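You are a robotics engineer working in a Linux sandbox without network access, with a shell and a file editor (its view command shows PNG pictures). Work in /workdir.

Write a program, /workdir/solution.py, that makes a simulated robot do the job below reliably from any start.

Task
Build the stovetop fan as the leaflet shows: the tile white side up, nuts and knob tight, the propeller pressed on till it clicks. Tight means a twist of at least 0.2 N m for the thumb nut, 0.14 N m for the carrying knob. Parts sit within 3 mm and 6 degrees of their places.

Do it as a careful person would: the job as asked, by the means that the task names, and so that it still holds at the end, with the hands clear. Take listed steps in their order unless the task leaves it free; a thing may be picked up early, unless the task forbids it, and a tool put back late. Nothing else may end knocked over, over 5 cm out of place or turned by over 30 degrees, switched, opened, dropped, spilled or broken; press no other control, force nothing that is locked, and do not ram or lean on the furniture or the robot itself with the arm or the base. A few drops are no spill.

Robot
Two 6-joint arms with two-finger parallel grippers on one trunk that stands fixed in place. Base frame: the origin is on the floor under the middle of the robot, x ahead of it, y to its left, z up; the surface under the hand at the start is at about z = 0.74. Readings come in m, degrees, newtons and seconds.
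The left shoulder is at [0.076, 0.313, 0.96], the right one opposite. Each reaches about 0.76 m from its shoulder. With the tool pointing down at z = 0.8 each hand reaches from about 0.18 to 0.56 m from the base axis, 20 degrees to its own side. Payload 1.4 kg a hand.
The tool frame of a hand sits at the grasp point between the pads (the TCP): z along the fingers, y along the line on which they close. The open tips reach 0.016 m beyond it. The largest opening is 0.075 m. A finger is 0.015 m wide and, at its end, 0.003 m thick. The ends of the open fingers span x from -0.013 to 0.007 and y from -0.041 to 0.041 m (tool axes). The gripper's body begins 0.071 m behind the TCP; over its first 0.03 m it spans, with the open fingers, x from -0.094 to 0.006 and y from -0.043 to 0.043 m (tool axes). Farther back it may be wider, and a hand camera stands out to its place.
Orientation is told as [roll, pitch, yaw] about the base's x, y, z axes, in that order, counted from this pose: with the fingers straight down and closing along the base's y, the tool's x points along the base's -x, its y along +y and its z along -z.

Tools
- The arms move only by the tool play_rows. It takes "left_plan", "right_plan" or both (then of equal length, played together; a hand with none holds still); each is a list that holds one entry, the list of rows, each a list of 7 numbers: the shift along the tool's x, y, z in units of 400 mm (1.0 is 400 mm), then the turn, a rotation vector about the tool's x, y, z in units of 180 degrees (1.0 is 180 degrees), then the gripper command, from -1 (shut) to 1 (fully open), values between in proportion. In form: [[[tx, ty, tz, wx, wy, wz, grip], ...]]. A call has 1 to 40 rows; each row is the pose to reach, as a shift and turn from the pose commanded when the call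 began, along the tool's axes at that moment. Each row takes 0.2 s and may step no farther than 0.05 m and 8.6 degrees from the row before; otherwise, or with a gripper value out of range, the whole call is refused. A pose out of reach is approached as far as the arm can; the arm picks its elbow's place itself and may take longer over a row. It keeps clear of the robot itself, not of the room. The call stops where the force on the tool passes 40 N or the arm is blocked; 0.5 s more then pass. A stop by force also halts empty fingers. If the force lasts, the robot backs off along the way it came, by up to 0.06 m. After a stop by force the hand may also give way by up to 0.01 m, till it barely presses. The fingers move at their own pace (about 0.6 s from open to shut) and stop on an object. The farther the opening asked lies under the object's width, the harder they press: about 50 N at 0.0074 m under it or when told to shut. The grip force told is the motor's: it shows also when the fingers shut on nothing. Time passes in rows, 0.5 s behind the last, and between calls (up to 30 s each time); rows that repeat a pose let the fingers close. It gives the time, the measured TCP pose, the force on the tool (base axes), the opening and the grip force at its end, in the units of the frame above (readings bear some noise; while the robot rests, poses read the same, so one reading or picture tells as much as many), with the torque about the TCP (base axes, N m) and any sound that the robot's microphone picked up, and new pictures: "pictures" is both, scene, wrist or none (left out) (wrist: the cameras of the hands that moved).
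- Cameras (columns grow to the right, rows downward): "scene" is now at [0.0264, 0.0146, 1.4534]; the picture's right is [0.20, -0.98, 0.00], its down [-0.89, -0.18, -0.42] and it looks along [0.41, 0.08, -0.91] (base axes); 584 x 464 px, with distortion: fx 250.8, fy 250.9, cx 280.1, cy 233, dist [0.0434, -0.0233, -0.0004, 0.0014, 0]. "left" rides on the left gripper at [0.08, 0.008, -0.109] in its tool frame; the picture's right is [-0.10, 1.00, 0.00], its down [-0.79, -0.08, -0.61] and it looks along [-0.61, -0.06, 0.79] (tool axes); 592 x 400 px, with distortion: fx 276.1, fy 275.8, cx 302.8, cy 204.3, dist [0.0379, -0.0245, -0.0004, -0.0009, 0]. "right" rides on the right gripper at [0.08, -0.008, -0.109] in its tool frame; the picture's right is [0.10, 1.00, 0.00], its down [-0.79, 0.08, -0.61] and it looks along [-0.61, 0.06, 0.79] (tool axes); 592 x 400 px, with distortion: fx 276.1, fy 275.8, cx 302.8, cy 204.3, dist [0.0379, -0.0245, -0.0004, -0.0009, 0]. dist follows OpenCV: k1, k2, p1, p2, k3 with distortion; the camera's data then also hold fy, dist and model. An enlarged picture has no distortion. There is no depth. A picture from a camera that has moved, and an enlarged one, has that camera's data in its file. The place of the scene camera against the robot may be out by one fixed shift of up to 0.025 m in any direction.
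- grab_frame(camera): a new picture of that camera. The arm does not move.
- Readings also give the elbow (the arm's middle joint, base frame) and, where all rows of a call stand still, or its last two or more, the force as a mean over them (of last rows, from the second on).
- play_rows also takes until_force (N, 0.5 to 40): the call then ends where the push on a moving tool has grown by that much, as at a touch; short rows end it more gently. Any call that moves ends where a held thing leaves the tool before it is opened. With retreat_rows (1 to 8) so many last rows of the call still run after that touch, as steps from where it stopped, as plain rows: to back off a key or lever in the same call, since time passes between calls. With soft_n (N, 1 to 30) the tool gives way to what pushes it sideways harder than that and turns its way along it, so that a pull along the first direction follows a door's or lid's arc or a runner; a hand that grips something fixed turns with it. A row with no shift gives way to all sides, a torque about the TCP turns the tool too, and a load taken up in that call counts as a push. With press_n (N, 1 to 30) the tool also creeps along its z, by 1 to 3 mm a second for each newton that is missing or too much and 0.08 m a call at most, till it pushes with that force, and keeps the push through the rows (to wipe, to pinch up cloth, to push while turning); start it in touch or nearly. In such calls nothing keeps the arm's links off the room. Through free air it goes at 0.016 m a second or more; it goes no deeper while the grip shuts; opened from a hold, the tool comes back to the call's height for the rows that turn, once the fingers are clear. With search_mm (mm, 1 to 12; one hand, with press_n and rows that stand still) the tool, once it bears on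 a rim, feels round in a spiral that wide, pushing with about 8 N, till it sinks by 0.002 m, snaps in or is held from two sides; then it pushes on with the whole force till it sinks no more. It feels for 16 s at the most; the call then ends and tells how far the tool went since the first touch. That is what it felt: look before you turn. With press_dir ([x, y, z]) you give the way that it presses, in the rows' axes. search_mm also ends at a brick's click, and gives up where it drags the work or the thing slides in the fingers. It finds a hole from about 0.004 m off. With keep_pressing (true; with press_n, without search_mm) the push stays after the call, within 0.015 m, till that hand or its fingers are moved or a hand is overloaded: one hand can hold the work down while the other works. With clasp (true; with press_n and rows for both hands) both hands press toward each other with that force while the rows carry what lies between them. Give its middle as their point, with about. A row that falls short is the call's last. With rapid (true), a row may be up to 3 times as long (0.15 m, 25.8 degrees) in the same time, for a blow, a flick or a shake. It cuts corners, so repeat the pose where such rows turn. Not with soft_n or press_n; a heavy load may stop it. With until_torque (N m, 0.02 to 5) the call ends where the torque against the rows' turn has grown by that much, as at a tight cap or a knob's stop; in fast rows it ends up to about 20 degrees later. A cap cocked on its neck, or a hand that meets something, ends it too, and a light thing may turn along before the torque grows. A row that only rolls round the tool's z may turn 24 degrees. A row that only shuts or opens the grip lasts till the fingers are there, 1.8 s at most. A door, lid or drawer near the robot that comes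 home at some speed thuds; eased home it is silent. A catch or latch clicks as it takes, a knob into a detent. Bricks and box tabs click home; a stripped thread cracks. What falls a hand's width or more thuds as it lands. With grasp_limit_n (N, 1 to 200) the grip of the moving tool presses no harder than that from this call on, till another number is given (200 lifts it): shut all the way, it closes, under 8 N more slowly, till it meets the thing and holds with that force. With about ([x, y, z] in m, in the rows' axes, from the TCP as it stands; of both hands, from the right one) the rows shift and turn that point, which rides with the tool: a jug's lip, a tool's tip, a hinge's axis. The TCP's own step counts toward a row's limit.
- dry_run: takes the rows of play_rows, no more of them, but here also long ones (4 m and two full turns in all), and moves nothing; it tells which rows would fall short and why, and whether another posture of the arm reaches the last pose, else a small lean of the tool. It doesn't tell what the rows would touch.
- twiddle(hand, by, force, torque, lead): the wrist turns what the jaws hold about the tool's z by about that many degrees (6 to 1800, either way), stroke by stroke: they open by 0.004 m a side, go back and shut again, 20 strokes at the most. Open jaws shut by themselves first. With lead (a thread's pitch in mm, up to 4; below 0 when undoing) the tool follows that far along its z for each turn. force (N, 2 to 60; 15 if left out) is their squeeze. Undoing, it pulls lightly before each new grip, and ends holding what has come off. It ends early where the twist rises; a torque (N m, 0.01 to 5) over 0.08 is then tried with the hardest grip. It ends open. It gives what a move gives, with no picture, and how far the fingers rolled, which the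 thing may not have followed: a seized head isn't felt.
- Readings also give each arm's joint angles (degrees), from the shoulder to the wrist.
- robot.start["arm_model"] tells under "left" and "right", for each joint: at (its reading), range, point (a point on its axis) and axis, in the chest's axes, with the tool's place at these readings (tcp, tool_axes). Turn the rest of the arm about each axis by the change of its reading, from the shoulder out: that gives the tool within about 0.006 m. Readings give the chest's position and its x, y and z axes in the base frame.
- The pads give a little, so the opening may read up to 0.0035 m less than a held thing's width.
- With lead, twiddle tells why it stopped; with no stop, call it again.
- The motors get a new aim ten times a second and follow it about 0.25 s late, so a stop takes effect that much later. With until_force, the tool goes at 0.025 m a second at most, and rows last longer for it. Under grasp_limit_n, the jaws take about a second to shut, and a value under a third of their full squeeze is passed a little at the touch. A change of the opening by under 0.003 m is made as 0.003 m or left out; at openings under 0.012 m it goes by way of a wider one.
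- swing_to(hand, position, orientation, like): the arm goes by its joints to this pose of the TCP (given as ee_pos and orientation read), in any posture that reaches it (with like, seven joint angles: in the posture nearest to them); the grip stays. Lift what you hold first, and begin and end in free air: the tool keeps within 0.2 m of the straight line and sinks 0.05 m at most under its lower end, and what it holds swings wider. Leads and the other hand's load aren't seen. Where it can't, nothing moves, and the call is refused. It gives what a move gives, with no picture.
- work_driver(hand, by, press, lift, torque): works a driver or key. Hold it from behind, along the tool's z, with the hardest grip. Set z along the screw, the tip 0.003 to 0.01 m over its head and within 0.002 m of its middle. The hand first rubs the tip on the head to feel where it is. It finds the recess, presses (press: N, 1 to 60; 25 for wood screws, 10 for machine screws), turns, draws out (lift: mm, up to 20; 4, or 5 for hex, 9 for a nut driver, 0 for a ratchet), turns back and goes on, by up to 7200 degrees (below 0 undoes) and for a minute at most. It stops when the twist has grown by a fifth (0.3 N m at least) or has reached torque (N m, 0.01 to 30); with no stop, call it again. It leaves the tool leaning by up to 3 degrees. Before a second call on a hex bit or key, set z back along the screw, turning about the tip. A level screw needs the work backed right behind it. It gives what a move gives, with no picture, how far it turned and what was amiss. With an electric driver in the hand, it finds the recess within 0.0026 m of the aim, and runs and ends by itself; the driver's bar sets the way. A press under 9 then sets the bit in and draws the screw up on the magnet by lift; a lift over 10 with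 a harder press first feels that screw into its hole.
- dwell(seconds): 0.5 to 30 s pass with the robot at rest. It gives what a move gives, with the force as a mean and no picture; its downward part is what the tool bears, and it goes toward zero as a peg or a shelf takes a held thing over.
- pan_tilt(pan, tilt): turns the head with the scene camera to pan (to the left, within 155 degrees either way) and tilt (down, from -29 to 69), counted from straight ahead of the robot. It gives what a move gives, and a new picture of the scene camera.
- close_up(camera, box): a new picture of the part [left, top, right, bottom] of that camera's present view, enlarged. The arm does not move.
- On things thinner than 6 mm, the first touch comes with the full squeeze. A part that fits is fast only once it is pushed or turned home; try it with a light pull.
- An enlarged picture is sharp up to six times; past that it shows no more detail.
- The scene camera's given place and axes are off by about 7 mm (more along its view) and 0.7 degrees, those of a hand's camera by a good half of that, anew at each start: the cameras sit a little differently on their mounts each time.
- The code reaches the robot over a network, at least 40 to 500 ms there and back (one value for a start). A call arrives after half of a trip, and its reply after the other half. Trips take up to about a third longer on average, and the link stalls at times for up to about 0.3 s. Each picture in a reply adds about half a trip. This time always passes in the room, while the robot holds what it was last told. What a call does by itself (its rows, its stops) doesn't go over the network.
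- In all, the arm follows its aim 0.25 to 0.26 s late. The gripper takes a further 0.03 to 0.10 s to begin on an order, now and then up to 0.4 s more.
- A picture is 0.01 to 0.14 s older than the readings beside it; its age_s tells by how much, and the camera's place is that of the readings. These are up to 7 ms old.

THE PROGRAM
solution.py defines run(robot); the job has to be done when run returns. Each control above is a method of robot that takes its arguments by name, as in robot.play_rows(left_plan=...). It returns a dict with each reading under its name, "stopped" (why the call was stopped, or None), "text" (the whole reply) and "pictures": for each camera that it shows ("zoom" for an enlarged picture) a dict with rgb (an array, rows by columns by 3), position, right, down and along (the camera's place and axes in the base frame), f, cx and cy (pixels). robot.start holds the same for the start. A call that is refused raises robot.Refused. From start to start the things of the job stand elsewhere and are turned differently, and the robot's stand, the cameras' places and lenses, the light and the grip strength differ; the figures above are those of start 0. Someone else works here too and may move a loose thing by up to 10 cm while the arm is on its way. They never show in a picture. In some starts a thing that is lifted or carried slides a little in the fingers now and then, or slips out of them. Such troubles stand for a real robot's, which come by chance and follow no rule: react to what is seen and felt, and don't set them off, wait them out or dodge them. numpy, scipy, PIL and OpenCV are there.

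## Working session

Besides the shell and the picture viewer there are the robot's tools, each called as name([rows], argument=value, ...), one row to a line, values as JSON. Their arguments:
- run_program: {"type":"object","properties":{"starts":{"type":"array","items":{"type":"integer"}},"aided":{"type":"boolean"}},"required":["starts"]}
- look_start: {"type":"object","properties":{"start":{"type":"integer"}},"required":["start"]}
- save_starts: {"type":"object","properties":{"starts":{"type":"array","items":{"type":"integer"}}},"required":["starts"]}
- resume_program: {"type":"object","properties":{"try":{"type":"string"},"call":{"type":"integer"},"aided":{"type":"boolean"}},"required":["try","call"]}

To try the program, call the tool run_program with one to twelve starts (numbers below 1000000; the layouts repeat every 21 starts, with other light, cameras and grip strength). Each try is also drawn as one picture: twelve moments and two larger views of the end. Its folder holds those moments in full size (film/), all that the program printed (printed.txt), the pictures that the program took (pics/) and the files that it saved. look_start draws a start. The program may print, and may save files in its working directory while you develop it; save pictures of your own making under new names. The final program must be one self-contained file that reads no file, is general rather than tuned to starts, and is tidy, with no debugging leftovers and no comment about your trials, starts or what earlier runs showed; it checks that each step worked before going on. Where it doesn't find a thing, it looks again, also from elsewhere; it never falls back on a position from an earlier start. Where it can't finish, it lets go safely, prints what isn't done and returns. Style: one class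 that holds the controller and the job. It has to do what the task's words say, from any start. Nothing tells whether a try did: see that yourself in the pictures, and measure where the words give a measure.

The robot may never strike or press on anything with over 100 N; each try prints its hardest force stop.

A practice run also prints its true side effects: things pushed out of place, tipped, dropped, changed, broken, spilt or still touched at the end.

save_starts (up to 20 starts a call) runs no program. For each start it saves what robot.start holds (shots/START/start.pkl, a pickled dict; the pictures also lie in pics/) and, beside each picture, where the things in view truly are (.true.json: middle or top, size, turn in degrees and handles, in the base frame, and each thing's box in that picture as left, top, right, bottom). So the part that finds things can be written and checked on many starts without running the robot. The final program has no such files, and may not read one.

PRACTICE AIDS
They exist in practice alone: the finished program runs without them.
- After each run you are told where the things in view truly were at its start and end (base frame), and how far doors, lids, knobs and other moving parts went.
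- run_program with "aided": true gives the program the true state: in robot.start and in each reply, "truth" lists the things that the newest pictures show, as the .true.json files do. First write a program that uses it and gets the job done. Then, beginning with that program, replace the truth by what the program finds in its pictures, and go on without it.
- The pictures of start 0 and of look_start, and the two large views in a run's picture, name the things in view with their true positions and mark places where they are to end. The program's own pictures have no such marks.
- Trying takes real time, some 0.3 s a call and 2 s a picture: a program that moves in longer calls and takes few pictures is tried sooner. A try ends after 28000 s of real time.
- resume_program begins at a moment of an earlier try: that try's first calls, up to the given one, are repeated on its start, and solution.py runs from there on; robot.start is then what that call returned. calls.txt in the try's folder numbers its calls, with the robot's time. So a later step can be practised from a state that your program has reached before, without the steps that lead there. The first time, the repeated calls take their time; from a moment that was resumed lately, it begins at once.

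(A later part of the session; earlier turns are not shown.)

```bash
cd /workdir && cat src/a_geometry.py src/b_shapes.py src/c_parts.py
```

```text
"""Builds the stovetop fan. Lengths are in mm, angles in degrees, poses are 4 x 4 matrices."""
import itertools
from collections import namedtuple
from types import SimpleNamespace

import cv2
import numpy as np
from scipy.optimize import least_squares
from scipy.spatial import ConvexHull
from scipy.spatial.distance import cdist
from scipy.spatial.transform import Rotation

TABLE = 740.0
X, Y, Z = np.eye(3)


# ---------------------------------------------------------------- poses

def shift(x=0.0, y=0.0, z=0.0):
    pose = np.eye(4)
    pose[:3, 3] = x, y, z
    return pose


def turn(axis, degrees):
    return from_twist(np.r_[0, 0, 0, np.asarray(axis, float) * degrees])


def from_twist(twist):
    """The pose that a shift and a rotation vector stand for."""
    pose = shift(*twist[:3])
    pose[:3, :3] = cv2.Rodrigues(np.radians(twist[3:]))[0]
    return pose


def to_twist(pose):
    return np.r_[pose[:3, 3], Rotation.from_matrix(pose[:3, :3]).as_rotvec(degrees=True)]


def inv(pose):
    return np.linalg.inv(pose)


def apply(pose, points):
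    return np.asarray(points, float) @ pose[:3, :3].T + pose[:3, 3]


def unit(vectors):
    vectors = np.asarray(vectors, float)
    return vectors / (np.linalg.norm(vectors, axis=-1, keepdims=True) + 1e-12)


def wrap(degrees, period=360.0):
    return (degrees + period / 2) % period - period / 2


def heading(vector):
    return float(np.degrees(np.arctan2(vector[1], vector[0])))


def angle_between(a, b):
    return float(np.degrees(np.arccos(np.clip(unit(a) @ unit(b), -1, 1))))


def align(a, b):
    """The smallest rotation that takes direction a to direction b."""
    return turn(unit(np.cross(a, b)), angle_between(a, b))


def standing(x, y, yaw, z=TABLE):
    return shift(x, y, z) @ turn(Z, yaw)


def upright(pose, z=None):
    """The pose without its tilt."""
    return standing(*pose[:2, 3], heading(pose[:3, 0]), pose[2, 3] if z is None else z)


def resting(pose):
    """The pose of a part that stands on the table, if it is about that low, or else level."""
    return upright(pose, TABLE if pose[2, 3] < TABLE + 12 else None)


def blend(a, b, share):
    """The pose that lies the given share of the way from a to b."""
    return a @ from_twist(to_twist(inv(a) @ b) * share)
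# ---------------------------------------------------------------- shapes
# A shape holds convex solids (as planes, for what hides what) and points on its edges. Each edge
# point has a tangent, the normals of its two faces, a weight, the share of that weight which is
# left when both faces show, and a colour cue: the weights on log R, G and B whose sum is greater
# inside the outline than outside.

ANY, DARK, LIGHT, WARM = (0, 0, 0), (-.3, -.4, -.3), (1, -.3, -.3), (1, -.5, -.5)
EDGE_FIELDS = ("point", "tangent", "face1", "face2", "crease", "weight", "cue")


def circle(radius, x=0.0, y=0.0):
    angles = np.radians(np.arange(0, 360, 4))
    return np.c_[x + radius * np.cos(angles), y + radius * np.sin(angles)]


def rectangle(x0, x1, y0, y1):
    return np.array([[x0, y0], [x1, y0], [x1, y1], [x0, y1]], float)


def rounded(corners, radius):
    """A convex counter-clockwise outline with its corners rounded off."""
    corners, points = np.asarray(corners, float), []
    for before, corner, after in zip(np.roll(corners, 1, 0), corners, np.roll(corners, -1, 0)):
        a, b = unit(corner - before), unit(after - corner)
        bend = np.radians(wrap(heading(b) - heading(a)))
        centre = corner - a * radius * np.tan(bend / 2) + radius * np.array([-a[1], a[0]])
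        angles = np.radians(heading(a) - 90) + np.linspace(0, bend, 7)
        points += list(centre + radius * np.c_[np.cos(angles), np.sin(angles)])
    return np.array(points)


def edge_points(point, tangent, face1, face2, weight, cue, crease=.4):
    count = len(point)
    values = (point, tangent, face1, face2, crease, weight, cue)
    widths = (3, 3, 3, 3, 0, 0, 3)
    shape = {name: np.broadcast_to(np.asarray(value, float), (count, 3) if width else (count,))
             for name, value, width in zip(EDGE_FIELDS, values, widths)}
    return dict(shape, solids=[])


NOTHING = edge_points(np.zeros((0, 3)), X, X, X, 0, ANY)


def outline_sides(outline):
    sides = np.roll(outline, -1, 0) - outline
    along = np.c_[unit(sides), np.zeros(len(sides))]
    return np.linalg.norm(sides, axis=1), along, np.cross(along, Z)


def rim(outline, z, step, weight=1.0, cue=ANY, up=1, hole=False, crease=.4):
    """The edge where an outline's wall meets a flat face that looks up or down."""
    lengths, along, outward = outline_sides(outline)
    ends = np.cumsum(lengths)
    count = max(6, int(ends[-1] / step + .37))
    way = (np.arange(count) + .5) * ends[-1] / count
    k = np.searchsorted(ends, way)
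    point = np.c_[outline[k], np.full(count, z)] + along[k] * (way - ends[k] + lengths[k])[:, None]
    return edge_points(point, along[k], up * Z, outward[k] * (-1 if hole else 1), weight, cue, crease)


def solid(outline, z0, z1):
    """A convex prism that hides things but has no edges to look for."""
    coarse = outline[::max(1, len(outline) // 14)]
    outward = outline_sides(coarse)[2]
    planes = np.c_[outward, -np.sum(outward[:, :2] * coarse, 1)]
    return dict(NOTHING, solids=[np.r_[planes, [[0, 0, 1, -z1], [0, 0, -1, z0]]]])


def prism(outline, z0, z1, step, top=1.0, bottom=1.0, sides=1.0, cue=ANY):
    """A convex prism; top, bottom and sides tell how much these edges count."""
    parts = [solid(outline, z0, z1)]
    if top:
        parts.append(rim(outline, z1, step, top, cue))
    if bottom:
        parts.append(rim(outline, z0, step, bottom, cue, up=-1))
    if sides:
        outward = outline_sides(outline)[2]
        count = max(1, int((z1 - z0) / step + .37))
        heights = z0 + (np.arange(count) + .5) * (z1 - z0) / count
        k = np.repeat(np.arange(len(outline)), count)
        face1, face2 = outward[k - 1], outward[k]
        parts.append(edge_points(np.c_[outline[k], np.tile(heights, len(outline))], Z, face1, face2,
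                                 sides, cue, crease=.4 * (np.sum(face1 * face2, 1) < .85)))
    return union(*parts)


def lathe(profile, step, cue):
    """A turned shape from its profile: radius, height, and how much that edge counts as an outline and
    as a crease. The profile runs from the underside outward and up."""
    profile, ring = np.array(profile, float), circle(1)
    out = np.c_[ring, np.zeros(len(ring))]
    slopes = unit(np.diff(np.r_[[[0, profile[0, 1]]], profile[:, :2], [[0, profile[-1, 1]]]], axis=0))
    faces = [out * up - Z * outward for outward, up in slopes]
    parts = []
    for (radius, z, weight, crease), below, above in zip(profile, faces, faces[1:]):
        k = np.linspace(0, len(ring), min(len(ring), int(6.3 * radius / step)), endpoint=False).astype(int)
        if weight:
            parts.append(edge_points(out[k] * radius + Z * z, np.cross(Z, out[k]), below[k], above[k], weight, cue, crease))
    for a, b in zip(profile, profile[1:]):
        if abs(a[0] - b[0]) < .01:
            parts.append(prism(circle(a[0]), a[1], b[1], step, 0, 0, min(a[2], b[2]), cue))
        elif b[1] - a[1] > .3:
            parts.append(hull(np.r_[out[::6] * a[0] + Z * a[1], out[::6] * b[0] + Z * b[1]]))
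    return union(*parts)


def hull(corners):
    """The convex solid round some corners."""
    return dict(NOTHING, solids=[np.unique(ConvexHull(corners).equations.round(6), axis=0)])


def rounded_box(halves, radius, step, cue):
    parts = []
    for k in range(3):
        a, b, c = np.roll(halves, -k)
        edges = prism(rounded(rectangle(-a, a, -b, b), radius), radius - c, c - radius, step, 0, 0, cue=cue)
        parts.append(moved(edges, turn(unit([1, 1, 1]), 120 * k)))
    return union(*parts)


def union(*shapes):
    merged = {name: np.concatenate([shape[name] for shape in shapes]) for name in EDGE_FIELDS}
    return dict(merged, solids=[planes for shape in shapes for planes in shape["solids"]])


def moved(shape, pose):
    turned = {name: shape[name] @ pose[:3, :3].T for name in ("tangent", "face1", "face2")}
    return dict(shape, **turned, point=apply(pose, shape["point"]),
                solids=[planes @ inv(pose) for planes in shape["solids"]])


def hidden(points, eye, solids, margin):
    """Which points lie behind one of the solids, each grown by the margin."""
    result = np.zeros(len(points), bool)
    for planes in solids:
        start = points @ planes[:, :3].T + planes[:, 3] - margin
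        rate = (eye - points) @ planes[:, :3].T
        crossing = -start / np.where(np.abs(rate) < 1e-9, 1e-9, rate)
        enter = np.where(rate < 0, crossing, 0).max(1)
        leave = np.where(rate >= 0, crossing, 1).min(1)
        result |= np.maximum(enter, 0) < np.minimum(leave, 1)
    return result
# ---------------------------------------------------------------- the parts
# Each part's origin is on its underside; the front of the fan is -y.

def square(half):
    return rectangle(-half, half, -half, half)


def foot_shape():
    base = rounded([(64.9, 49.8), (-64.9, 49.8), (-64.9, -30.2), (-40, -86.9), (40, -86.9), (64.9, -30.2)], 13.7)
    ring = union(rim(circle(23.1), 7.7, 2, .6, up=-1), rim(circle(23.1), 11.9, 2, .6, crease=1),
                 rim(circle(20.5), 12.6, 2, .6, hole=True, crease=1))
    return union(prism(base, 0, 7.3, 3, cue=DARK), solid(rectangle(-24, 24, -15, 15), 8, 66),
                 solid(rectangle(-38, 38, -15, 15), 8, 16), solid(rectangle(-36, 36, -15, 15), 56, 66),
                 prism(rectangle(-74.7, 74.7, -25.6, 25.6), 66.3, 73.4, 2.5, cue=DARK),
                 *[prism(circle(3, x), 73.4, 102, 1.5, top=0, bottom=0, cue=LIGHT) for x in (-60, 60)],
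                 rim(square(23.7), 76, 3, .3), rim(square(23.7), 73.4, 3, .3, up=-1), rim(square(20.7), 76, 3, .3, hole=True),
                 moved(ring, shift(y=-58)))


def block_shape():
    fins = [rim(rectangle(x - 1.2, x + 1.2, -25.9, 25.9), 87.7, 3, .5) for x in np.linspace(-22.7, 22.7, 7)]
    lips = [prism(rectangle(x - 3.7, x + 3.7, -32.7, -29.5), 39.4, 69, 2, bottom=0, cue=DARK) for x in (-19.7, 19.7)]
    return union(prism(rectangle(-75, 75, -26, 26), 0, 6.2, 2.5, bottom=.3, sides=.3),
                 *[rim(circle(3.4, x), 6.2, 1.2, hole=True) for x in (-60, 60)],
                 prism(rectangle(-23.9, 23.9, -25.9, 25.9), 6.2, 87.4, 3, top=0, bottom=0, sides=.4), *fins,
                 prism(rectangle(-23.8, 23.8, -9, 9), 87.7, 91.4, 2, bottom=0, sides=0),
                 prism(circle(2.9), 91.4, 100, 1.5, top=0, bottom=0, sides=.4), *lips,
                 prism(rectangle(-23.4, 23.4, -32.7, -25.9), 36, 39.4, 2, cue=DARK))


def motor_shape():
    shaft = union(prism(circle(1.8), 29, 42.5, 1, top=.3, bottom=0, sides=.3), rim(circle(5), 29, 1, .5))
    return union(prism(rectangle(-18.8, 18.8, -2, 0), 1, 29, 1.2, top=.6, bottom=0, sides=.15),
                 moved(rounded_box([14.8, 12.1, 15], 2.5, 1.2, WARM), shift(0, -14.5, 15)),
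                 moved(shaft, shift(z=15) @ turn(X, 90)))


def propeller_shape():
    side = np.c_[[10, 25, 40, 52, 64, 74, 78, 79.2], [5.5, 10.8, 16.5, 19.2, 17.9, 15.5, 10.1, 5]]
    blade = prism(np.r_[side * [1, -1], side[::-1]], -.5, .5, 3, sides=0, cue=WARM)
    blade = moved(dict(blade, crease=0 * blade["crease"]), shift(z=7.4) @ turn(X, 17.6))
    return union(*[moved(blade, turn(Z, angle)) for angle in (0, 90, 180, 270)],
                 prism(circle(10.4), 0, 25.5, 1, top=0, bottom=.3, cue=DARK),
                 rim(circle(10.4), 25.5, 1, cue=DARK, crease=0), rim(circle(6.5), 29.3, 1, .5, cue=DARK, crease=0))


def kind(shape, colour, spread, size, middle, period, width, grip, floor, azimuths=range(0, 360, 15), pad=(0, 0, 11)):
    """A kind of part. It shows as a patch of that colour and size round its middle, and looks the
    same after a turn by its period (0: any turn). It is that wide where it is gripped, with the
    tool's point pad at its point grip, the finger tips above its floor, from one of the azimuths."""
    return SimpleNamespace(shape=shape, colour=colour, spread=spread, size=size, middle=np.array(middle, float),
                           period=period, width=width, grip=grip, floor=floor, azimuths=azimuths, pad=np.array(pad),
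                           opening=min(75, width + 30))


WHITE, BRASS = (.29, -.03, .5), (.52, .6, -.05)
KINDS = {
    "foot": kind(foot_shape(), (.33, -.04, -.85), (.15, .12, .3), 110, (0, -8, 40), 360,
                 51.4, (0, 0, 70), 50, (0, 180), (-4, 0, 3)),
    "propeller": kind(propeller_shape(), BRASS, (.15, .2, .45), 150, (0, 0, 8), 90, 20.8, (0, 0, 21), 13),
    "block": kind(block_shape(), (.36, .07, .05), (.15, .15, .3), 100, (0, 0, 35), 360,
                  49.8, (0, 0, 79), 70, (0, 90, 180, 270), (-2, 0, 7)),
    "motor": kind(motor_shape(), (1.07, .08, -.5), (.25, .15, .4), 34, (0, -14, 20), 360,
                  30, (0, -17, 15), 4, (90,), (0, 0, 10)),
    "tile": kind(union(prism(square(20.1), 9.5, 10.2, 1.5, bottom=0, sides=0, cue=LIGHT),
                       prism(square(19.8), 0.3, 6.6, 1.5, top=0, cue=WARM), solid(square(19), 6, 9.5)),
                 WHITE, (.15, .12, .25), 40, (0, 0, 9), 90, 40, (0, 0, 7), 4.5, (0, 90, 180, 270)),
    "thermometer": kind(union(lathe([(18.5, 0, .7, 0), (19, 1, 1, .5), (19, 12.7, 1, .7), (17.6, 14.25, 1, .7)], 1.5, WARM),
                              rim(circle(16.3), 14.5, 1.2, 1.5, cue=LIGHT, crease=.7)),
                        WHITE, (.18, .18, .25), 34, (0, 0, 14), 0, 38, (0, 0, 9), 3.7),
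    "knob": kind(union(prism(circle(9), 0, 13.5, 1, top=0, cue=WARM), prism(circle(14.9), 13.5, 25.1, 1, cue=WARM)),
                 (.5, .25, .15), (.13, .13, .3), 32, (0, 0, 21), 0, 30, (0, 0, 18), 12),
    "spacer": kind(union(prism(circle(10.95), .3, 9.5, .9, cue=WARM), rim(circle(3.45), 9.5, .9, hole=True)),
                   (.78, .43, -.2), (.13, .15, .3), 22, (0, 0, 7), 0, 22, (0, 0, 7), 2),
    "nut": kind(union(prism(circle(13.35), 4, 12.9, 1, cue=WARM), rim(circle(3.1), 14, .7, hole=True)),
                BRASS, (.2, .27, .45), 27, (0, 0, 11), 0, 26.7, (0, 0, 8), 3, range(0, 360, 10)),
}


Way = namedtuple("Way", "side azimuth tilt")    # a way to grip a part


def grasp(kind, way):
    """The tool's pose in a part's frame when it grips the part."""
    pose = shift(*kind.grip) @ pointing(way.azimuth, way.tilt) @ shift(*-kind.pad)
    return shift(z=max(0, kind.floor - apply(pose, [7, 0, 16])[2])) @ pose


def centred(in_hand, hold):
    """A part's pose in the hand once the pads have drawn it to their middle and square to them."""
    return from_twist(to_twist(in_hand @ hold) * [1, 0, 1, 0, 1, 0]) @ inv(hold)


def backed(tool):
    """The pose from which the tool comes to a grip."""
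    return shift(z=20) @ tool @ shift(z=-20)
```

```bash
cd /workdir && cat src/d_vision.py src/e_arms.py src/f_gripper.py
```

```text
# ---------------------------------------------------------------- seeing

def camera_pose(raw):
    pose = shift(*np.asarray(raw["position"]) * 1000)
    pose[:3, :3] = Rotation.from_matrix(np.array([raw["right"], raw["down"], raw["along"]], float).T).as_matrix()
    return pose


def make_picture(raw):
    """A picture without distortion, with its camera's pose."""
    rgb, f = np.ascontiguousarray(raw["rgb"]), raw["f"]
    if "dist" in raw:
        lens = np.array([[f, 0, raw["cx"]], [0, raw["fy"], raw["cy"]], [0, 0, 1]])
        ideal = np.array([[f, 0, raw["cx"]], [0, f, raw["cy"]], [0, 0, 1]])
        maps = cv2.initUndistortRectifyMap(lens, np.asarray(raw["dist"], float), None, ideal,
                                           rgb.shape[1::-1], cv2.CV_32FC1)
        rgb = cv2.remap(rgb, *maps, cv2.INTER_CUBIC, borderMode=cv2.BORDER_REPLICATE)
    return {"image": cv2.GaussianBlur(rgb.astype(np.float32), (0, 0), .8), "pose": camera_pose(raw), "f": f,
            "centre": np.array([raw["cx"], raw["cy"]]), "size": np.array(rgb.shape[1::-1])}


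def project(picture, points):
    local = apply(inv(picture["pose"]), points)
    depth = np.maximum(local[..., 2], 1.0)
    return picture["centre"] + picture["f"] * local[..., :2] / depth[..., None], depth


def sight_line(picture, pixel):
    local = np.r_[(np.asarray(pixel) - picture["centre"]) / picture["f"], 1]
    return unit(picture["pose"][:3, :3] @ local)


def visible_edges(shape, pose, picture, blockers=()):
    """The shape's edge points that the picture should show, with their outward image normals."""
    eye = apply(inv(pose), picture["pose"][:3, 3])
    view = unit(eye - shape["point"])
    facing1, facing2 = np.sum(view * shape["face1"], 1), np.sum(view * shape["face2"], 1)
    outline = (facing1 > 0) != (facing2 > 0)
    k = np.flatnonzero(outline | ((facing1 > 0) & (shape["crease"] > 0)))
    world = apply(pose, shape["point"][k])
    pixel, depth = project(picture, world)
    keep = (depth > 20) & np.all((pixel > 3) & (pixel < picture["size"] - 4), 1)
    keep[keep] = ~hidden(shape["point"][k[keep]], eye, shape["solids"], -.2)
    keep[keep] = ~hidden(world[keep], picture["pose"][:3, 3], blockers, 1.0)
    k, world, pixel, depth = k[keep], world[keep], pixel[keep], depth[keep]
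    along = project(picture, world + .1 * shape["tangent"][k] @ pose[:3, :3].T)[0] - pixel
    normal = unit(along[:, ::-1] * [1, -1])
    out = np.where(outline[k, None], shape["face1"][k] + shape["face2"][k], shape["face2"][k])
    outward = project(picture, world + .1 * out @ pose[:3, :3].T)[0] - pixel
    normal *= np.where(np.sum(normal * outward, 1) < 0, -1, 1)[:, None]
    foreshortening = np.minimum(1, np.linalg.norm(along, axis=1) * depth / (.1 * picture["f"]))
    weight = shape["weight"][k] * foreshortening * np.where(outline[k], 1, shape["crease"][k])
    return {"index": k, "point": shape["point"][k], "pixel": pixel, "normal": normal,
            "scale": picture["f"] / depth, "weight": weight, "outline": outline[k],
            "cue": shape["cue"][k] * outline[k, None]}


def edge_candidates(picture, edges, reach):
    """The strongest colour steps within reach (pixels) across each edge point: offsets and merits."""
    offsets = np.arange(-int(reach) - 2, int(reach) + 3, dtype=float)
    normal, profile = edges["normal"], 0
    for aside in (-3, -1.5, 0, 1.5, 3):
        spots = (edges["pixel"] + aside * normal[:, ::-1] * [1, -1])[:, None] + offsets[:, None] * normal[:, None]
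        profile = profile + cv2.remap(picture["image"], spots.astype(np.float32), None, cv2.INTER_LINEAR,
                                      borderMode=cv2.BORDER_REPLICATE) / 5
    step = np.linalg.norm(profile[:, 2:] - profile[:, :-2], axis=2)
    logs = np.log(profile + 12)
    against = np.einsum("nkc,nc->nk", logs[:, 2:] - logs[:, :-2], edges["cue"])[:, 1:-1] > .004
    left, middle, right = step[:, :-2], step[:, 1:-1], step[:, 2:]
    contrast = middle / (profile[:, 2:-2].mean(2) + 40)
    merit = contrast ** 2 / (contrast ** 2 + .07 ** 2) * (1 + np.minimum(contrast, 1)) / 2
    merit *= (middle >= left) & (middle > right) & ~against
    where = offsets[2:-2] + np.clip(.5 * (right - left) / np.maximum(2 * middle - left - right, 1e-6), -.5, .5)
    best = np.argsort(-merit, 1)[:, :4]
    return np.take_along_axis(where, best, 1), np.take_along_axis(merit, best, 1)


def match_edges(edges, pixel, spread):
    """How far across each edge its likely candidate lies, and how sure that is."""
    gaps = edges["offset"] - np.sum((pixel - edges["pixel"]) * edges["normal"], 1)[:, None]
    odds = edges["merit"] ** 1.5 * np.exp(-.5 * (gaps / spread[:, None]) ** 2)
    total = odds.sum(1)
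    return np.sum(odds * gaps, 1) / (total + 1e-12), total / (total + .06)


def edge_jacobian(picture, pose, edges):
    """How the edge points move across their edges (pixels) with a twist of the pose."""
    to_camera = inv(picture["pose"]) @ pose
    local = apply(to_camera, edges["point"])
    normal = edges["normal"]
    pull = np.c_[normal, -np.sum(normal * local[:, :2], 1) / local[:, 2]] * (picture["f"] / local[:, 2:])
    pull = pull @ to_camera[:3, :3]
    return np.c_[pull, np.cross(edges["point"], pull) * np.pi / 180]


def leeway(spreads, frame=np.eye(4)):
    """The stiffness that holds a fit at its expected pose: the spreads tell how far a frame that
    rides on the shape may shift and turn along its own axes."""
    axes = frame[:3, :3].T
    lever = axes @ np.cross(np.eye(3), frame[:3, 3]).T * np.pi / 180
    scaled = np.block([[axes, lever], [np.zeros((3, 3)), axes]]) / np.asarray(spreads, float)[:, None]
    return scaled.T @ scaled


def fit_pose(shape, pose, pictures, stiffness, blockers=(), reach=3.0, expected=None):
    """Draws the shape's edges onto those in the pictures. Gives the pose and the share of edges found."""
    expected = pose if expected is None else expected
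    quality = 0.0
    for spread in (reach / 2, reach / 4, reach / 8, 0, 0):
        seen = []
        for picture in pictures:
            edges = visible_edges(shape, pose, picture, blockers)
            if len(edges["index"]) >= 6:
                edges["spread"] = np.hypot(.6, max(spread, .15) * edges["scale"])
                edges["offset"], edges["merit"] = edge_candidates(picture, edges, 2 + 2.2 * edges["spread"].max())
                seen.append((picture, edges))
        if not seen:
            return pose, 0.0
        for _ in range(4):
            matrix, vector = stiffness.copy(), stiffness @ to_twist(inv(pose) @ expected)
            found = total = 0.0
            for picture, edges in seen:
                gap, trust = match_edges(edges, project(picture, apply(pose, edges["point"]))[0], edges["spread"])
                jacobian = edge_jacobian(picture, pose, edges)
                weight = .4 * trust * edges["weight"] / edges["spread"] ** 2
                matrix += jacobian.T @ (jacobian * weight[:, None])
                vector += jacobian.T @ (gap * weight)
                found += trust @ edges["weight"]
                total += edges["weight"].sum()
            pose = pose @ from_twist(np.linalg.solve(matrix, vector))
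            quality = found / (total + 3)
    return pose, quality


def slide_scores(shape, pose, picture, blockers, reach):
    """How well the shape's edges meet the picture's for shifts across the view of up to reach."""
    edges = visible_edges(shape, pose, picture, blockers)
    if len(edges["index"]) < 6:
        return []
    keep = np.unique(np.linspace(0, len(edges["index"]) - 1, 160).astype(int))
    edges = {name: value[keep] for name, value in edges.items()}
    scale = np.median(edges["scale"])
    stride = int(np.clip(round(reach * scale / 14), 2, 6))
    if ("slopes", stride) not in picture:
        logs = np.log(cv2.GaussianBlur(picture["image"], (0, 0), .55 * stride) + 25) * stride ** .7
        picture["slopes", stride] = np.stack([np.gradient(logs, axis=1), np.gradient(logs, axis=0)], 2)
    count = int(reach * scale / stride) + 1
    line = np.arange(-count, count + 1) * stride
    spots = np.rint(edges["pixel"]).astype(int)
    columns = np.clip(spots[:, 0, None, None] + line[None, None, :], 0, picture["size"][0] - 1)
    rows = np.clip(spots[:, 1, None, None] + line[None, :, None], 0, picture["size"][1] - 1)
    slopes = picture["slopes", stride][rows, columns]
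    normal = edges["normal"].astype(np.float32)[:, None, None, :, None]
    across = (slopes * normal).sum(3)
    along = (slopes * normal[:, :, :, ::-1] * np.float32([[1], [-1]])).sum(3)
    strength = np.maximum(0, np.linalg.norm(across, axis=3) - 1.5 * np.linalg.norm(along, axis=3))
    strength *= np.einsum("nrcj,nj->nrc", across, edges["cue"]) < .003
    scores = np.tensordot(edges["weight"], strength / (strength + .05), 1) / (edges["weight"].sum() + 3)
    peaks = np.argwhere(scores >= cv2.dilate(scores, np.ones((3, 3))))
    peaks = sorted(peaks, key=lambda peak: -scores[tuple(peak)])[:3]
    axes = picture["pose"][:3, :2]
    return [(scores[r, c], shift(*axes @ line[[c, r]] / scale) @ pose) for r, c in peaks]


def search_pose(shape, guesses, pictures, stiffness, blockers=(), reach=10.0, tries=4, level=None):
    """Finds the shape near one of the guessed poses: gives its pose and the share of edges found.
    With a level, the shape is expected at that height."""
    starts = [start for guess in guesses for start in slide_scores(shape, guess, pictures[0], blockers, reach)]
    starts.sort(key=lambda start: -start[0])
    fits = []
    for _, pose in starts[:tries]:
        if level is not None:
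            ray = pose[:3, 3] - pictures[0]["pose"][:3, 3]
            pose = shift(*ray * (level - pose[2, 3]) / min(ray[2], -1)) @ pose
        fits.append(fit_pose(shape, pose, pictures, stiffness, blockers))
    return max(fits, key=lambda fit: fit[1], default=(guesses[0], 0.0))


# ---------------------------------------------------------------- the table seen from above

MAP_CORNER = np.array([880, 640])
MAP_POINTS = np.dstack([*(MAP_CORNER[:, None, None] - np.mgrid[:680, :1280]), np.full((680, 1280), TABLE + 10)])


def table_map(pictures):
    """The pictures as one map, a pixel a millimetre, of red over green, green over blue and
    brightness, each counted from the table's colour."""
    colours = np.zeros(MAP_POINTS.shape, np.float32)
    for picture in pictures:
        pixels = project(picture, MAP_POINTS)[0].astype(np.float32)
        inside = np.all((pixels > 1) & (pixels < picture["size"] - 2), 2)
        colours[inside] = cv2.remap(picture["image"], pixels, None, cv2.INTER_LINEAR)[inside]
    logs = np.log(colours + 10)
    logs -= np.median(logs[200:, 200:-200], (0, 1))
    return np.dstack([logs[..., 0] - logs[..., 1], logs[..., 1] - logs[..., 2], logs[..., 1]])


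def largest_patch(mask):
    """The convex outline, in pixels, of a mask's largest patch."""
    outlines = cv2.findContours(mask.astype(np.uint8), cv2.RETR_EXTERNAL, cv2.CHAIN_APPROX_SIMPLE)[0]
    return cv2.convexHull(max(outlines, key=cv2.contourArea))[:, 0] if outlines else np.zeros((1, 2), np.int32)


def colour_spots(chart, allowed, colour, spread, size, count):
    """The points of the map round which a patch of that size best shows the colour."""
    likeness = np.exp(-.5 * np.sum(((chart - colour) / spread) ** 2, 2)) * allowed * (chart[..., 0] > .12)
    score = cv2.GaussianBlur(likeness.astype(np.float32), (0, 0), size / 3)
    spots = []
    for _ in range(count):
        row, column = np.unravel_index(np.argmax(score), score.shape)
        if score[row, column] > .04:
            spots.append((MAP_POINTS[row, column], score[row, column]))
        cv2.circle(score, (int(column), int(row)), int(size), 0, -1)
    return spots


def map_pixels(points, eye):
    """Where points show on the map that is made from pictures taken at the eye."""
    rays = points - eye
    flat = eye[:2] + rays[:, :2] * ((TABLE + 10 - eye[2]) / rays[:, 2:])
    return np.rint(MAP_CORNER - flat)[:, ::-1].astype(np.int32)
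# ---------------------------------------------------------------- the arms

SIDES = {"left": 1, "right": -1}
LOWEST = np.array([-145, -85, 5, -84, 6, -112])
HIGHEST = np.array([170, 115, 170, 84, 174, 112])
PLAY = np.array([.43, 1.45, .9, .78, .78, .78])    # how far each joint trails its command, by friction
SCATTER = np.array([.09, .3, .13, .13, .09, .1])    # how far from the intended angle it then stops
STIFFNESS = np.radians([80, 80, 80, 10, 10, 10])    # N m for each degree that a joint is short of its command
DOWN = turn(Y, 180)
OPEN = 75.0


def shoulder(side):
    return np.array([60, 300 * SIDES[side], 960.0])


def links(side, q):
    """The poses of upper arm, forearm, wrist, hand and tool at these joint angles."""
    sign = SIDES[side]
    upper = shift(*shoulder(side)) @ turn(Z, -sign * q[0]) @ shift(20) @ turn(Y, q[1])
    fore = upper @ shift(z=264) @ turn(Y, q[2] - 90)
    wrist = fore @ shift(245, 0, 60) @ turn(Y, q[3])
    hand = wrist @ shift(74) @ turn(Z, sign * (q[4] - 90))
    return upper, fore, wrist, hand, hand @ turn(X, -sign * q[5]) @ turn(Y, 90) @ shift(44, 0, 166.3)


def forward(side, q):
    return links(side, q)[-1]


def inverse(side, tool):
    """The joint angles for a pose of the tool; a pose too far away gives a straight elbow."""
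    sign = SIDES[side]
    hand = apply(tool, [-44, 0, -166.3]) - shoulder(side)
    axes = turn(Z, -heading(hand)) @ tool
    pitch = heading([axes[0, 2], -axes[2, 2]])
    swing = np.degrees(np.arcsin(np.clip(axes[1, 2], -1, 1)))
    roll = heading((turn(Z, -swing) @ turn(Y, -pitch) @ axes)[1:3, 1])
    out = np.hypot(*hand[:2]) - 20 - 74 * np.cos(np.radians(pitch))
    up = hand[2] + 74 * np.sin(np.radians(pitch))
    upper, fore = 264, np.hypot(245, 60)
    bend = np.arccos(np.clip((out ** 2 + up ** 2 - upper ** 2 - fore ** 2) / (2 * upper * fore), -1, 1))
    lean = heading([up, out]) - heading([upper + fore * np.cos(bend), fore * np.sin(bend)])
    elbow = np.degrees(bend) + heading([245, 60])
    return np.array([-sign * heading(hand), lean, elbow, pitch - lean - elbow + 90, 90 + sign * swing, -sign * roll])


def joint_margin(q):
    """How many degrees the joints are from their limits, a stretched elbow included."""
    return min(np.min(q - LOWEST), np.min(HIGHEST - q), q[2] - 24)


def within_limits(q):
    return np.clip(q, np.maximum(LOWEST, [-180, -180, 18, -180, 0, -180]), HIGHEST)


def pointing(azimuth, tilt, lean=0.0):
    """A tool that points down, tilted toward the azimuth, with its camera on the other side."""
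    return turn(Z, azimuth) @ turn(Y, -tilt) @ turn(X, lean) @ DOWN


def read_pose(reply, side):
    pose = shift(*np.asarray(reply[side + "_ee_pos"]) * 1000)
    pose[:3, :3] = Rotation.from_euler("xyz", reply[side + "_orientation"], degrees=True).as_matrix()
    return pose @ DOWN


def jacobian(side, q, point):
    """How a point of the tool shifts and turns along the tool's axes for a degree of each joint."""
    back = inv(forward(side, q) @ shift(*point))
    return np.array([to_twist(back @ forward(side, q + step / 10) @ shift(*point)) * 10 for step in np.eye(6)]).T
# ---------------------------------------------------------------- the gripper

FINGER = np.array([[16, -4.3, 2.8], [-11.2, -28.7, 7.6], [-30, -45.6, 15.4], [-40, -60, 19.7],
                   [-47, -90, 22.5], [-58, -90, 25]])    # along the tool's z: the far edge's x, the thickness
FLAT = 7.0    # the x of the fingers' flat side, which faces the camera
TIP = np.array([FLAT, 0, 16])
BODY = np.array([[-44, 0, -115, 54], [-44, 0, -160, 46], [30, 0, -125, 18], [55, 0, -122, 18], [85, 0, -115, 24],
                 *[[x, y, -80, 12] for x in (-88, -66, -44, -22, 0) for y in (-37, -12, 12, 37)]], float)


def both_fingers(shape, opening):
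    one = moved(shape, shift(y=opening / 2))
    return union(one, moved(one, np.diag([1.0, -1, 1, 1])))


def finger_outline(opening):
    """The edges of the fingers that the hand's own camera sees."""
    def line(a, b, face1, face2, count, weight=1):
        return edge_points(np.linspace(a, b, count + 2)[1:-1], unit(np.subtract(b, a)), face1, face2, weight, DARK)

    tip, heel = (FLAT, 0, 16), (-4.3, 0, 16)
    outer = [(FLAT, 2.8, 16), (FLAT, 7.6, -11.2), (FLAT, 21.7, -45)]
    inner = [heel, (-18.4, .1, 0), (-45.6, 2, -30)]
    return both_fingers(union(line(tip, outer[0], X, Z, 3, 4), line(tip, heel, -Y, Z, 5),
                              *[line(a, b, X, Y, 18) for a, b in zip(outer, outer[1:])],
                              *[line(a, b, -Y, -X, 16) for a, b in zip(inner, inner[1:])]), opening)


FINGER_SOLIDS = union(*[hull([(x, y, z) for z, far, thick in FINGER[k:k + 2] for x in (far, FLAT) for y in (0, thick)])
                        for k in range(len(FINGER) - 1)])


def gripper_shape(opening):
    return union(both_fingers(FINGER_SOLIDS, opening), solid(rectangle(-94, 6, -43, 43), -200, -71),
                 solid(rectangle(6, 100, -20, 20), -135, -112))


def finger_points():
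    points = []
    for z in np.linspace(16, -58, 12):
        far, thick = (np.interp(-z, -FINGER[:, 0], FINGER[:, k]) for k in (1, 2))
        points += [(x, y, z, 0) for x in np.linspace(far, FLAT, int((FLAT - far) / 12) + 2) for y in (0, thick)]
    return np.array(points)


FINGER_POINTS = finger_points()


def gripper_balls(opening):
    """Balls (x, y, z, radius) that stand for the gripper where room is checked."""
    finger = FINGER_POINTS + [0, opening / 2, 0, 0]
    return np.r_[finger, finger * [1, -1, 1, 1], BODY]


def part_balls(shape, pose):
    points = apply(pose, shape["point"][::max(1, len(shape["point"]) // 150)])
    return np.c_[points, np.zeros(len(points))]


def arm_balls(side, q, tool_balls):
    """The balls of the forearm, the wrist and the tool in the base frame."""
    _, fore, wrist, hand, tool = links(side, q)
    centres = [*apply(fore, [[x, 0, 60] for x in (90, 140, 190)]), wrist[:3, 3], hand[:3, 3]]
    return np.r_[np.c_[centres, np.full(5, 45)], np.c_[apply(tool, tool_balls[:, :3]), tool_balls[:, 3]]]


def pack(solids):
    """The solids' planes in one array, with the row at which each solid begins."""
    return np.concatenate(solids), np.cumsum([0] + [len(planes) for planes in solids[:-1]])


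def clearance(balls, packed):
    planes, starts = packed
    distances = np.maximum.reduceat(planes[:, :3] @ balls[:, :3].T + planes[:, 3:], starts)
    return float(np.min(distances - balls[:, 3]))


TABLE_TOP = np.array([[0, 0, 1, -TABLE]])
TRUNK = union(solid(rectangle(-90, 176, -460, 460), TABLE, 864), solid(circle(25, -40), TABLE, 1600),
              *[solid(circle(55, *shoulder(side)[:2]), TABLE, 990) for side in SIDES])


def leaflet_solids(outline):
    """The room that the leaflet takes, from its outline on the map: it leans back from its near edge."""
    corners = [(x + back, y, TABLE + up) for x, y in outline for back, up in ((0, 0), (50, 350))]
    return hull(np.array(corners))["solids"]
```

```bash
cd /workdir && cat src/k_motion.py src/l_looking.py
```

```text
SEEN = .45    # the share of a part's edges that must be found
SITES = {"right": standing(300, 70, -15), "left": standing(300, -70, 195)}    # the fan is built facing one arm
SPOTS = np.array([(x, y) for x in range(260, 541, 40) for y in range(-480, 481, 40)
                  if 270 < np.hypot(x - 60, abs(y) - 300) < 545], float)    # where parts may be put down
DOUBTS = np.r_[np.tile([1.5, 1.5, 1.5, 2.5, 2.5, 4], 2), 15, 15, 15, .5, .5, .5]
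RESTS = [(x, y, 8) for x, y in ((36, -64), (-36, -64), (48, 38), (-48, 38), (0, 40))]    # where a finger can press on the foot
TILTS = (0, 10, 20, 30, 35, 40, 45, 50, 55)


class Setback(Exception):
    """A move or a look did not work out."""


class FanBuilder:
    """Holds the controller and the job."""

    def __init__(self, robot):
        self.robot = robot
        self.random = np.random.default_rng(0)
        self.arms = {side: SimpleNamespace(side=side, offsets=np.zeros(6), opening=OPEN, load=None,
                                           sag=np.zeros(6), moves=np.full(6, 2)) for side in SIDES}
        self.note(robot.start)
        self.cameras = {name: make_picture(raw) for name, raw in robot.start["pictures"].items()}
        for side, arm in self.arms.items():
            arm.aim = arm.q
            arm.mount = arm.told_mount = inv(read_pose(robot.start, side)) @ self.cameras[side]["pose"]
        self.head_error, self.head_doubt = np.eye(4), 20
        self.views, self.places = [], []
        self.parts = [SimpleNamespace(name=name, kind=kind, shape=kind.shape, pose=None, hand=None, fitted=False)
                      for name, kind in KINDS.items() for _ in range(2 if name in ("spacer", "nut") else 1)]
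        self.foot = self.parts[0]
        self.clutter = [np.array([[0, 0, 1, -TABLE - 120]])]

    # ------------------------------------------------------------ moving

    def call(self, tool, **arguments):
        reply = getattr(self.robot, tool)(**arguments)
        self.note(reply)
        return reply

    def note(self, reply):
        for side, arm in self.arms.items():
            if side + "_ee_pos" in reply:
                arm.q = inverse(side, read_pose(reply, side))
                arm.width = reply[side + "_width"] * 1000
                arm.force, arm.torque = np.array(reply[side + "_ft_force"]), np.array(reply[side + "_wrist_torque"])

    def tool(self, arm, q=None):
        """Where the tool truly is at these joint readings."""
        q = arm.q if q is None else q
        return forward(arm.side, q + arm.offsets)

    def joints(self, arm, pose):
        """The joint readings at which the tool is truly at this pose."""
        return inverse(arm.side, pose) - arm.offsets

    def rows(self, arm, aims, openings):
        back = inv(forward(arm.side, arm.aim))
        return [[*map(float, to_twist(back @ forward(arm.side, aim)) / np.repeat([400, 180], 3)), opening / OPEN * 2 - 1]
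                for aim, opening in zip(aims, openings)]

    def send(self, arm, aims, openings=None, **options):
        """Commands these joint angles, one set a row. Gives the reason if the arm was stopped."""
        openings = [arm.opening] * len(aims) if openings is None else openings
        for k in range(0, len(aims), 40):
            plan = {arm.side + "_plan": [self.rows(arm, aims[k:k + 40], openings[k:k + 40])]}
            reply = self.call("play_rows", **plan, **options)
            arm.aim, arm.opening = aims[k:k + 40][-1], openings[k:k + 40][-1]
            if reply["stopped"]:
                arm.aim = arm.q
                return reply["stopped"]
        return None

    def lead(self, arm, path, pace, last=None, aim=None):
        """The aims that take the joints along a path in spite of their friction and sag."""
        def steps(a, b, share):
            twist = to_twist(inv(forward(arm.side, a)) @ forward(arm.side, b))
            size = max(np.linalg.norm(twist[:3]) / 40, np.linalg.norm(twist[3:]) / 7, np.abs(b - a).max() / 6)
            return int(size / share) + 1

        last, aims = (arm.q, [arm.aim]) if last is None else (last, [aim])
        for q in path:
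            ahead = PLAY * np.sign(q - last) * (np.abs(q - last) > .02) - arm.sag
            for aim in within_limits(np.linspace(last, q, steps(last, q, pace) + 1)[1:] + ahead):
                aims += list(np.linspace(aims[-1], aim, steps(aims[-1], aim, 1) + 1)[1:])
            last = q
        return aims[1:]

    def follow(self, arm, path, pace=.7, free=True):
        """Moves along a path of joint angles. What a move in free air ends off tells the sag."""
        before, aims = [arm.q, *path][-2], self.lead(arm, path, pace)
        if self.send(arm, aims + [aims[-1]] * 2 + [within_limits(path[-1] - arm.sag)]):
            raise Setback(f"the {arm.side} arm was stopped")
        moved = (np.abs(path[-1] - before) > .2) & free & (joint_margin(path[-1]) > 2) & (path[-1][2] > 55)
        arm.moves = arm.moves + moved
        arm.sag = np.clip(arm.sag + (arm.q - path[-1]) * moved / np.clip(arm.moves, 1, 4), -3.5, 3.5)

    def line(self, arm, start, goal):
        twist = to_twist(inv(start) @ goal)
        count = int(max(np.linalg.norm(twist[:3]) / 15, np.linalg.norm(twist[3:]) / 8)) + 1
        return [self.joints(arm, blend(start, goal, (k + 1) / count)) for k in range(count)]

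    def slide(self, arm, goal, pace=.4, free=True):
        """Moves the tool along a straight line."""
        self.follow(arm, self.line(arm, self.tool(arm), goal), pace, free)

    def nudge(self, arm, goal, point, weights, free=True):
        """A small correction with those joints that do more good than their scatter does harm. The
        weights tell how much shifts and turns at that point of the tool matter, in the base's axes."""
        now = self.tool(arm) @ shift(*point)
        axes = weights @ np.kron(np.eye(2), now[:3, :3])
        error = axes @ to_twist(inv(now) @ goal @ shift(*point))
        effect = axes @ jacobian(arm.side, arm.q + arm.offsets, point)
        choices = []
        for used in list(map(np.array, itertools.product((False, True), repeat=6)))[1:]:
            step = np.linalg.lstsq(effect * used, error, rcond=None)[0] * used
            choices.append((np.sum((error - effect @ step) ** 2) + np.sum((effect * used * SCATTER) ** 2), step))
        self.follow(arm, [arm.q + min(choices, key=lambda choice: choice[0])[1]], .4, free)

    def push(self, arm, start, force, point):
        """The aim at which the arm, held at these joint angles, pushes with that force at a point of its tool."""
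        levers = jacobian(arm.side, start + arm.offsets, point)[:3].T * 180 / np.pi / 1000
        return within_limits(start - arm.sag + levers @ (force @ self.tool(arm, start)[:3, :3]) / STIFFNESS)

    def grip(self, arm, opening):
        self.send(arm, [arm.aim], [opening])

    def obstacles(self, without=(), margin=0, arm=None):
        """The table and, grown by the margin, what stands on it; for an arm, also the other hand."""
        solids = [*TRUNK["solids"], *self.clutter]
        for part in self.parts:
            if part.pose is not None and part.hand is None and not any(part is other for other in without):
                solids += [planes @ inv(part.pose) for planes in part.shape["solids"]]
        if arm is not None:
            solids += moved(gripper_shape(self.other(arm).width), self.tool(self.other(arm)))["solids"]
        return pack([TABLE_TOP] + [planes - [0, 0, 0, margin] for planes in solids])

    def other(self, arm):
        return self.arms["left" if arm.side == "right" else "right"]

    def balls(self, arm):
        balls = gripper_balls(max(arm.width, arm.opening))
        return balls if arm.load is None else np.r_[balls, part_balls(arm.load.shape, arm.load.in_hand)]

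    def room(self, arm, q, balls, obstacles):
        return clearance(arm_balls(arm.side, q + arm.offsets, balls), obstacles)

    def route(self, arm, start, goal):
        """Joint angles by way of which the arm gets from start to goal without touching anything."""
        balls, obstacles = self.balls(arm), self.obstacles(arm=arm)
        ends = [self.room(arm, q, balls, obstacles) - 2 for q in (start, goal)]

        def is_free(path, spare):
            for a, b in zip(path, path[1:]):
                for q in np.linspace(a, b, int(np.abs(b - a).max() / 2.5) + 2):
                    needed = min(spare, *(room + spare / 50 * np.abs(q - end).max()
                                          for room, end in zip(ends, (start, goal))))
                    if joint_margin(q) < -3 or self.room(arm, q, balls, obstacles) < needed:
                        return False
            return True

        for attempt in range(300):
            vias = []
            for end in (start, goal):
                up, back = self.random.random(2) * min(250, 6 * attempt)
                tool = forward(arm.side, end)
                inward = unit((shoulder(arm.side) - tool[:3, 3]) * [1, 1, 0])
                vias.append(np.clip(inverse(arm.side, shift(*Z * up + inward * back / 2) @ tool), LOWEST, HIGHEST))
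            if attempt > 60 and attempt % 2:
                vias.insert(1, np.clip(np.mean(vias, 0) + self.random.normal(0, 20, 6), LOWEST, HIGHEST))
            if is_free([start, *vias, goal], np.interp(attempt, (80, 250), (22, 5))):
                return [*vias, goal] if attempt else [goal]
        raise Setback(f"the {arm.side} arm finds no free way")

    def travel(self, arm, goal):
        self.follow(arm, self.route(arm, arm.q, self.joints(arm, goal)), .5 if arm.load else .8)

    def anchor(self, arm):
        """In free air: commands the present pose anew, so that the command is known again."""
        pose = forward(arm.side, arm.q)
        orientation = Rotation.from_matrix((pose @ DOWN)[:3, :3]).as_euler("xyz", degrees=True)
        arm.aim = arm.q
        try:
            self.call("swing_to", hand=arm.side, position=list(pose[:3, 3] / 1000), orientation=list(orientation))
        except self.robot.Refused:
            pass

    def park(self, arm):
        sign = SIDES[arm.side]
        goal = shift(170, 490 * sign, 950) @ pointing(60 * sign, 10)
        if np.abs(self.joints(arm, goal) - arm.q).max() > 8:
            self.travel(arm, goal)
    # ------------------------------------------------------------ looking

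    def camera(self, name):
        """That camera's whole view as it is now, without a new picture."""
        if name == "scene":
            return dict(self.cameras[name], pose=self.cameras[name]["pose"] @ self.head_error)
        return dict(self.cameras[name], pose=self.tool(self.arms[name]) @ self.arms[name].mount)

    def zoom(self, name, points, margin):
        """An enlarged picture of these points and of a margin round them."""
        view = self.camera(name)
        pixels, depth = project(view, points)
        size, spare = view["size"], (margin * view["f"] / depth)[:, None]
        low, high = np.clip((pixels - spare).min(0), 0, size), np.clip((pixels + spare).max(0), 0, size)
        half = size * np.clip(np.max((high - low) / size), 1 / 6, .98) / 2
        middle = np.clip((low + high) / 2, half, size - half)
        reply = self.call("close_up", camera=name, box=[int(v) for v in (*(middle - half), *(middle + half))])
        picture = make_picture(reply["pictures"]["zoom"])
        if name in self.arms:
            self.arms[name].q = inverse(name, picture["pose"] @ inv(self.arms[name].told_mount))
        return dict(picture, pose=self.camera(name)["pose"])

    def blockers(self, without=()):
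        """The solids that may hide something."""
        solids = []
        for arm in self.arms.values():
            solids += moved(gripper_shape(arm.width), self.tool(arm))["solids"][:-1]
        for part in self.parts:
            if part.pose is not None and not any(part is other for other in without):
                pose = part.pose if part.hand is None else self.tool(part.hand) @ part.in_hand
                solids += [planes @ inv(pose) for planes in part.shape["solids"]]
        return solids

    def find_mount(self, arm):
        """Finds where the hand's camera truly sits from the outline of the fingers."""
        for azimuth in (0, -30, 30):
            self.travel(arm, shift(200, 300 * SIDES[arm.side], 950) @ pointing(azimuth, 10))
            self.grip(arm, 50)
            outline, tool = finger_outline(arm.width), self.tool(arm)
            picture = self.zoom(arm.side, apply(tool, outline["point"]), 10)
            guesses = [tool @ shift(*arm.mount[:3, 2] * depth) for depth in range(-18, 19, 6)]
            pose, quality = search_pose(outline, guesses, [picture], leeway([8, 8, 8, .15, .15, .15]), reach=12)
            if quality > .6:
                arm.mount = inv(pose) @ picture["pose"]
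                return
        raise Setback(f"the {arm.side} camera does not show the fingers")

    def viewpoint(self, arm, point, swing, tilt, nearest):
        """A free pose from which the hand's camera looks at the point, or None."""
        balls, obstacles = self.balls(arm), self.obstacles(arm=arm)
        azimuth = heading(point - shoulder(arm.side)) + swing
        for distance, more in itertools.product(np.arange(nearest, 420, 30), (0, 10, 20, 30)):
            pose = shift(*point) @ pointing(azimuth, tilt + more) @ shift(*-apply(arm.mount, [0, 0, distance]))
            q = self.joints(arm, pose)
            if joint_margin(q) > 2 and self.room(arm, q, balls, obstacles) > 30:
                return pose
        return None

    def survey(self):
        """Parks the arms and finds the loose parts and the leaflet with the scene camera."""
        for arm in self.arms.values():
            self.park(arm)
        corners = [[[x + dx, y + dy, TABLE] for dx in (0, 340) for dy in (0, 320)]
                   for x in (200, 540) for y in range(-640, 640, 320)]
        chart = table_map([self.zoom("scene", np.array(points), 8) for points in corners])
        eye = self.camera("scene")["pose"][:3, 3]
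        allowed = cv2.fillConvexPoly(np.zeros(chart.shape[:2], np.uint8), largest_patch(chart[..., 0] < .1), 1)
        sheet = largest_patch((chart[..., 0] > .12) & (chart[..., 2] > .2) & (allowed > 0))
        self.clutter = []
        if cv2.contourArea(sheet) > 100 ** 2:
            cv2.fillConvexPoly(allowed, sheet, 0)
            self.clutter = leaflet_solids(MAP_CORNER - sheet[:, ::-1])
        allowed = cv2.erode(allowed, np.ones((9, 9)))
        for part in self.parts:
            part.pose = part.pose if part.fitted else None
        for part in self.parts:
            if not part.fitted:
                part.pose = self.spot(part, chart, allowed, eye)
            if part.pose is not None:
                outline = cv2.convexHull(map_pixels(apply(part.pose, part.shape["point"]), eye))
                cover = cv2.fillConvexPoly(np.zeros_like(allowed), outline, 1)
                allowed[cv2.dilate(cover, np.ones((7, 7))) > 0] = 0

    def spot(self, part, chart, allowed, eye):
        """Tries the likeliest patches of the map for the part: gives its pose, or None."""
        kind, best = part.kind, (.42, None)
        for point, _ in colour_spots(chart, allowed, kind.colour, kind.spread, kind.size, 4):
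            point = eye + (point - eye) * (TABLE + kind.middle[2] - eye[2]) / (point[2] - eye[2])
            picture = self.zoom("scene", point[None], kind.size + 20)
            guesses = [shift(*point) @ turn(Z, yaw) @ shift(*-kind.middle)
                       for yaw in np.arange(0, max(kind.period, 1), 8 if kind.size > 50 else 12)]
            pose, quality = search_pose(part.shape, guesses, [picture], leeway([50, 50, self.head_doubt, .5, .5, 10]),
                                        self.blockers([part]), reach=8 + kind.size / 4, tries=8, level=TABLE)
            best = max(best, (quality, pose), key=lambda fit: fit[0])
            if quality > .66:
                break
        return best[1]

    def sight(self, part, name, reach, stiffness=None):
        """Looks at a part that stands on the table and notes its pose. Tells how well it showed."""
        picture = self.zoom(name, apply(part.pose, part.shape["point"]), reach + 3)
        stiffness = leeway([30, 30, 2.5, .7, .7, 10 if part.kind.period else .01]) if stiffness is None else stiffness
        yaws = np.linspace(-1, 1, 2 * int(reach / 8) + 1) * reach / 3 if part.kind.period and reach >= 8 else [0]
        guesses = [part.pose @ turn(Z, yaw) for yaw in yaws]
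        pose, quality = search_pose(part.shape, guesses, [picture], stiffness, self.blockers([part]), reach, 5,
                                    part.pose[2, 3])
        if quality > SEEN:
            part.pose = pose
        return quality > SEEN

    def calibrate(self):
        """Looks at the foot with all cameras, and works out by how much the joint readings and the
        scene camera's given pose are off."""
        foot, place = self.foot, len(self.places)
        free = leeway([50, 50, 50, 5, 5, 10])
        if self.sight(foot, "scene", 15, leeway([50, 50, 50, 1, 1, 10])):
            self.views.append((place, None, self.cameras["scene"]["pose"], inv(self.camera("scene")["pose"]) @ foot.pose))
        self.places.append(foot.pose[:, :])
        self.adjust()
        for arm in self.arms.values():
            seen = 0
            for swing, tilt in ((0, 0), (-40, 0), (40, 0), (0, 25), (-30, 20), (30, 20)):
                pose = self.viewpoint(arm, apply(foot.pose, foot.kind.middle), swing, tilt, 240)
                if pose is None or seen >= (2 if place else 4):
                    continue
                self.travel(arm, pose)
                if self.sight(foot, arm.side, 12 if seen or place else 45, free):
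                    self.views.append((place, arm, arm.q, inv(self.camera(arm.side)["pose"]) @ foot.pose))
                    self.adjust()
                    seen += 1
            self.park(arm)

    def adjust(self):
        """Fits the joints' offsets, the scene camera's error and the foot's places to all views."""
        def unpack(values):
            self.arms["left"].offsets, self.arms["right"].offsets = values[:6], values[6:12]
            self.head_error = from_twist(values[12:18])
            return [standing(*place) for place in values[18:].reshape(-1, 3)]

        def misfit(values):
            places, misses = unpack(values), [values[:18] / DOUBTS]
            for place, arm, reading, seen in self.views:
                camera = reading @ self.head_error if arm is None else self.tool(arm, reading) @ arm.mount
                spread = [1.5, 1.5, 4, 1, 1, .4] if arm is None else [1, 1, 1, .35, .35, .3]
                misses.append(to_twist(inv(places[place]) @ camera @ seen) / spread)
            return np.concatenate(misses)

        guess = np.r_[np.zeros(18), np.ravel([[*pose[:2, 3], heading(pose[:3, 0])] for pose in self.places])]
        self.places = unpack(least_squares(misfit, guess, loss="soft_l1", f_scale=2).x)
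        self.foot.pose, self.head_doubt = self.places[-1], 4
```

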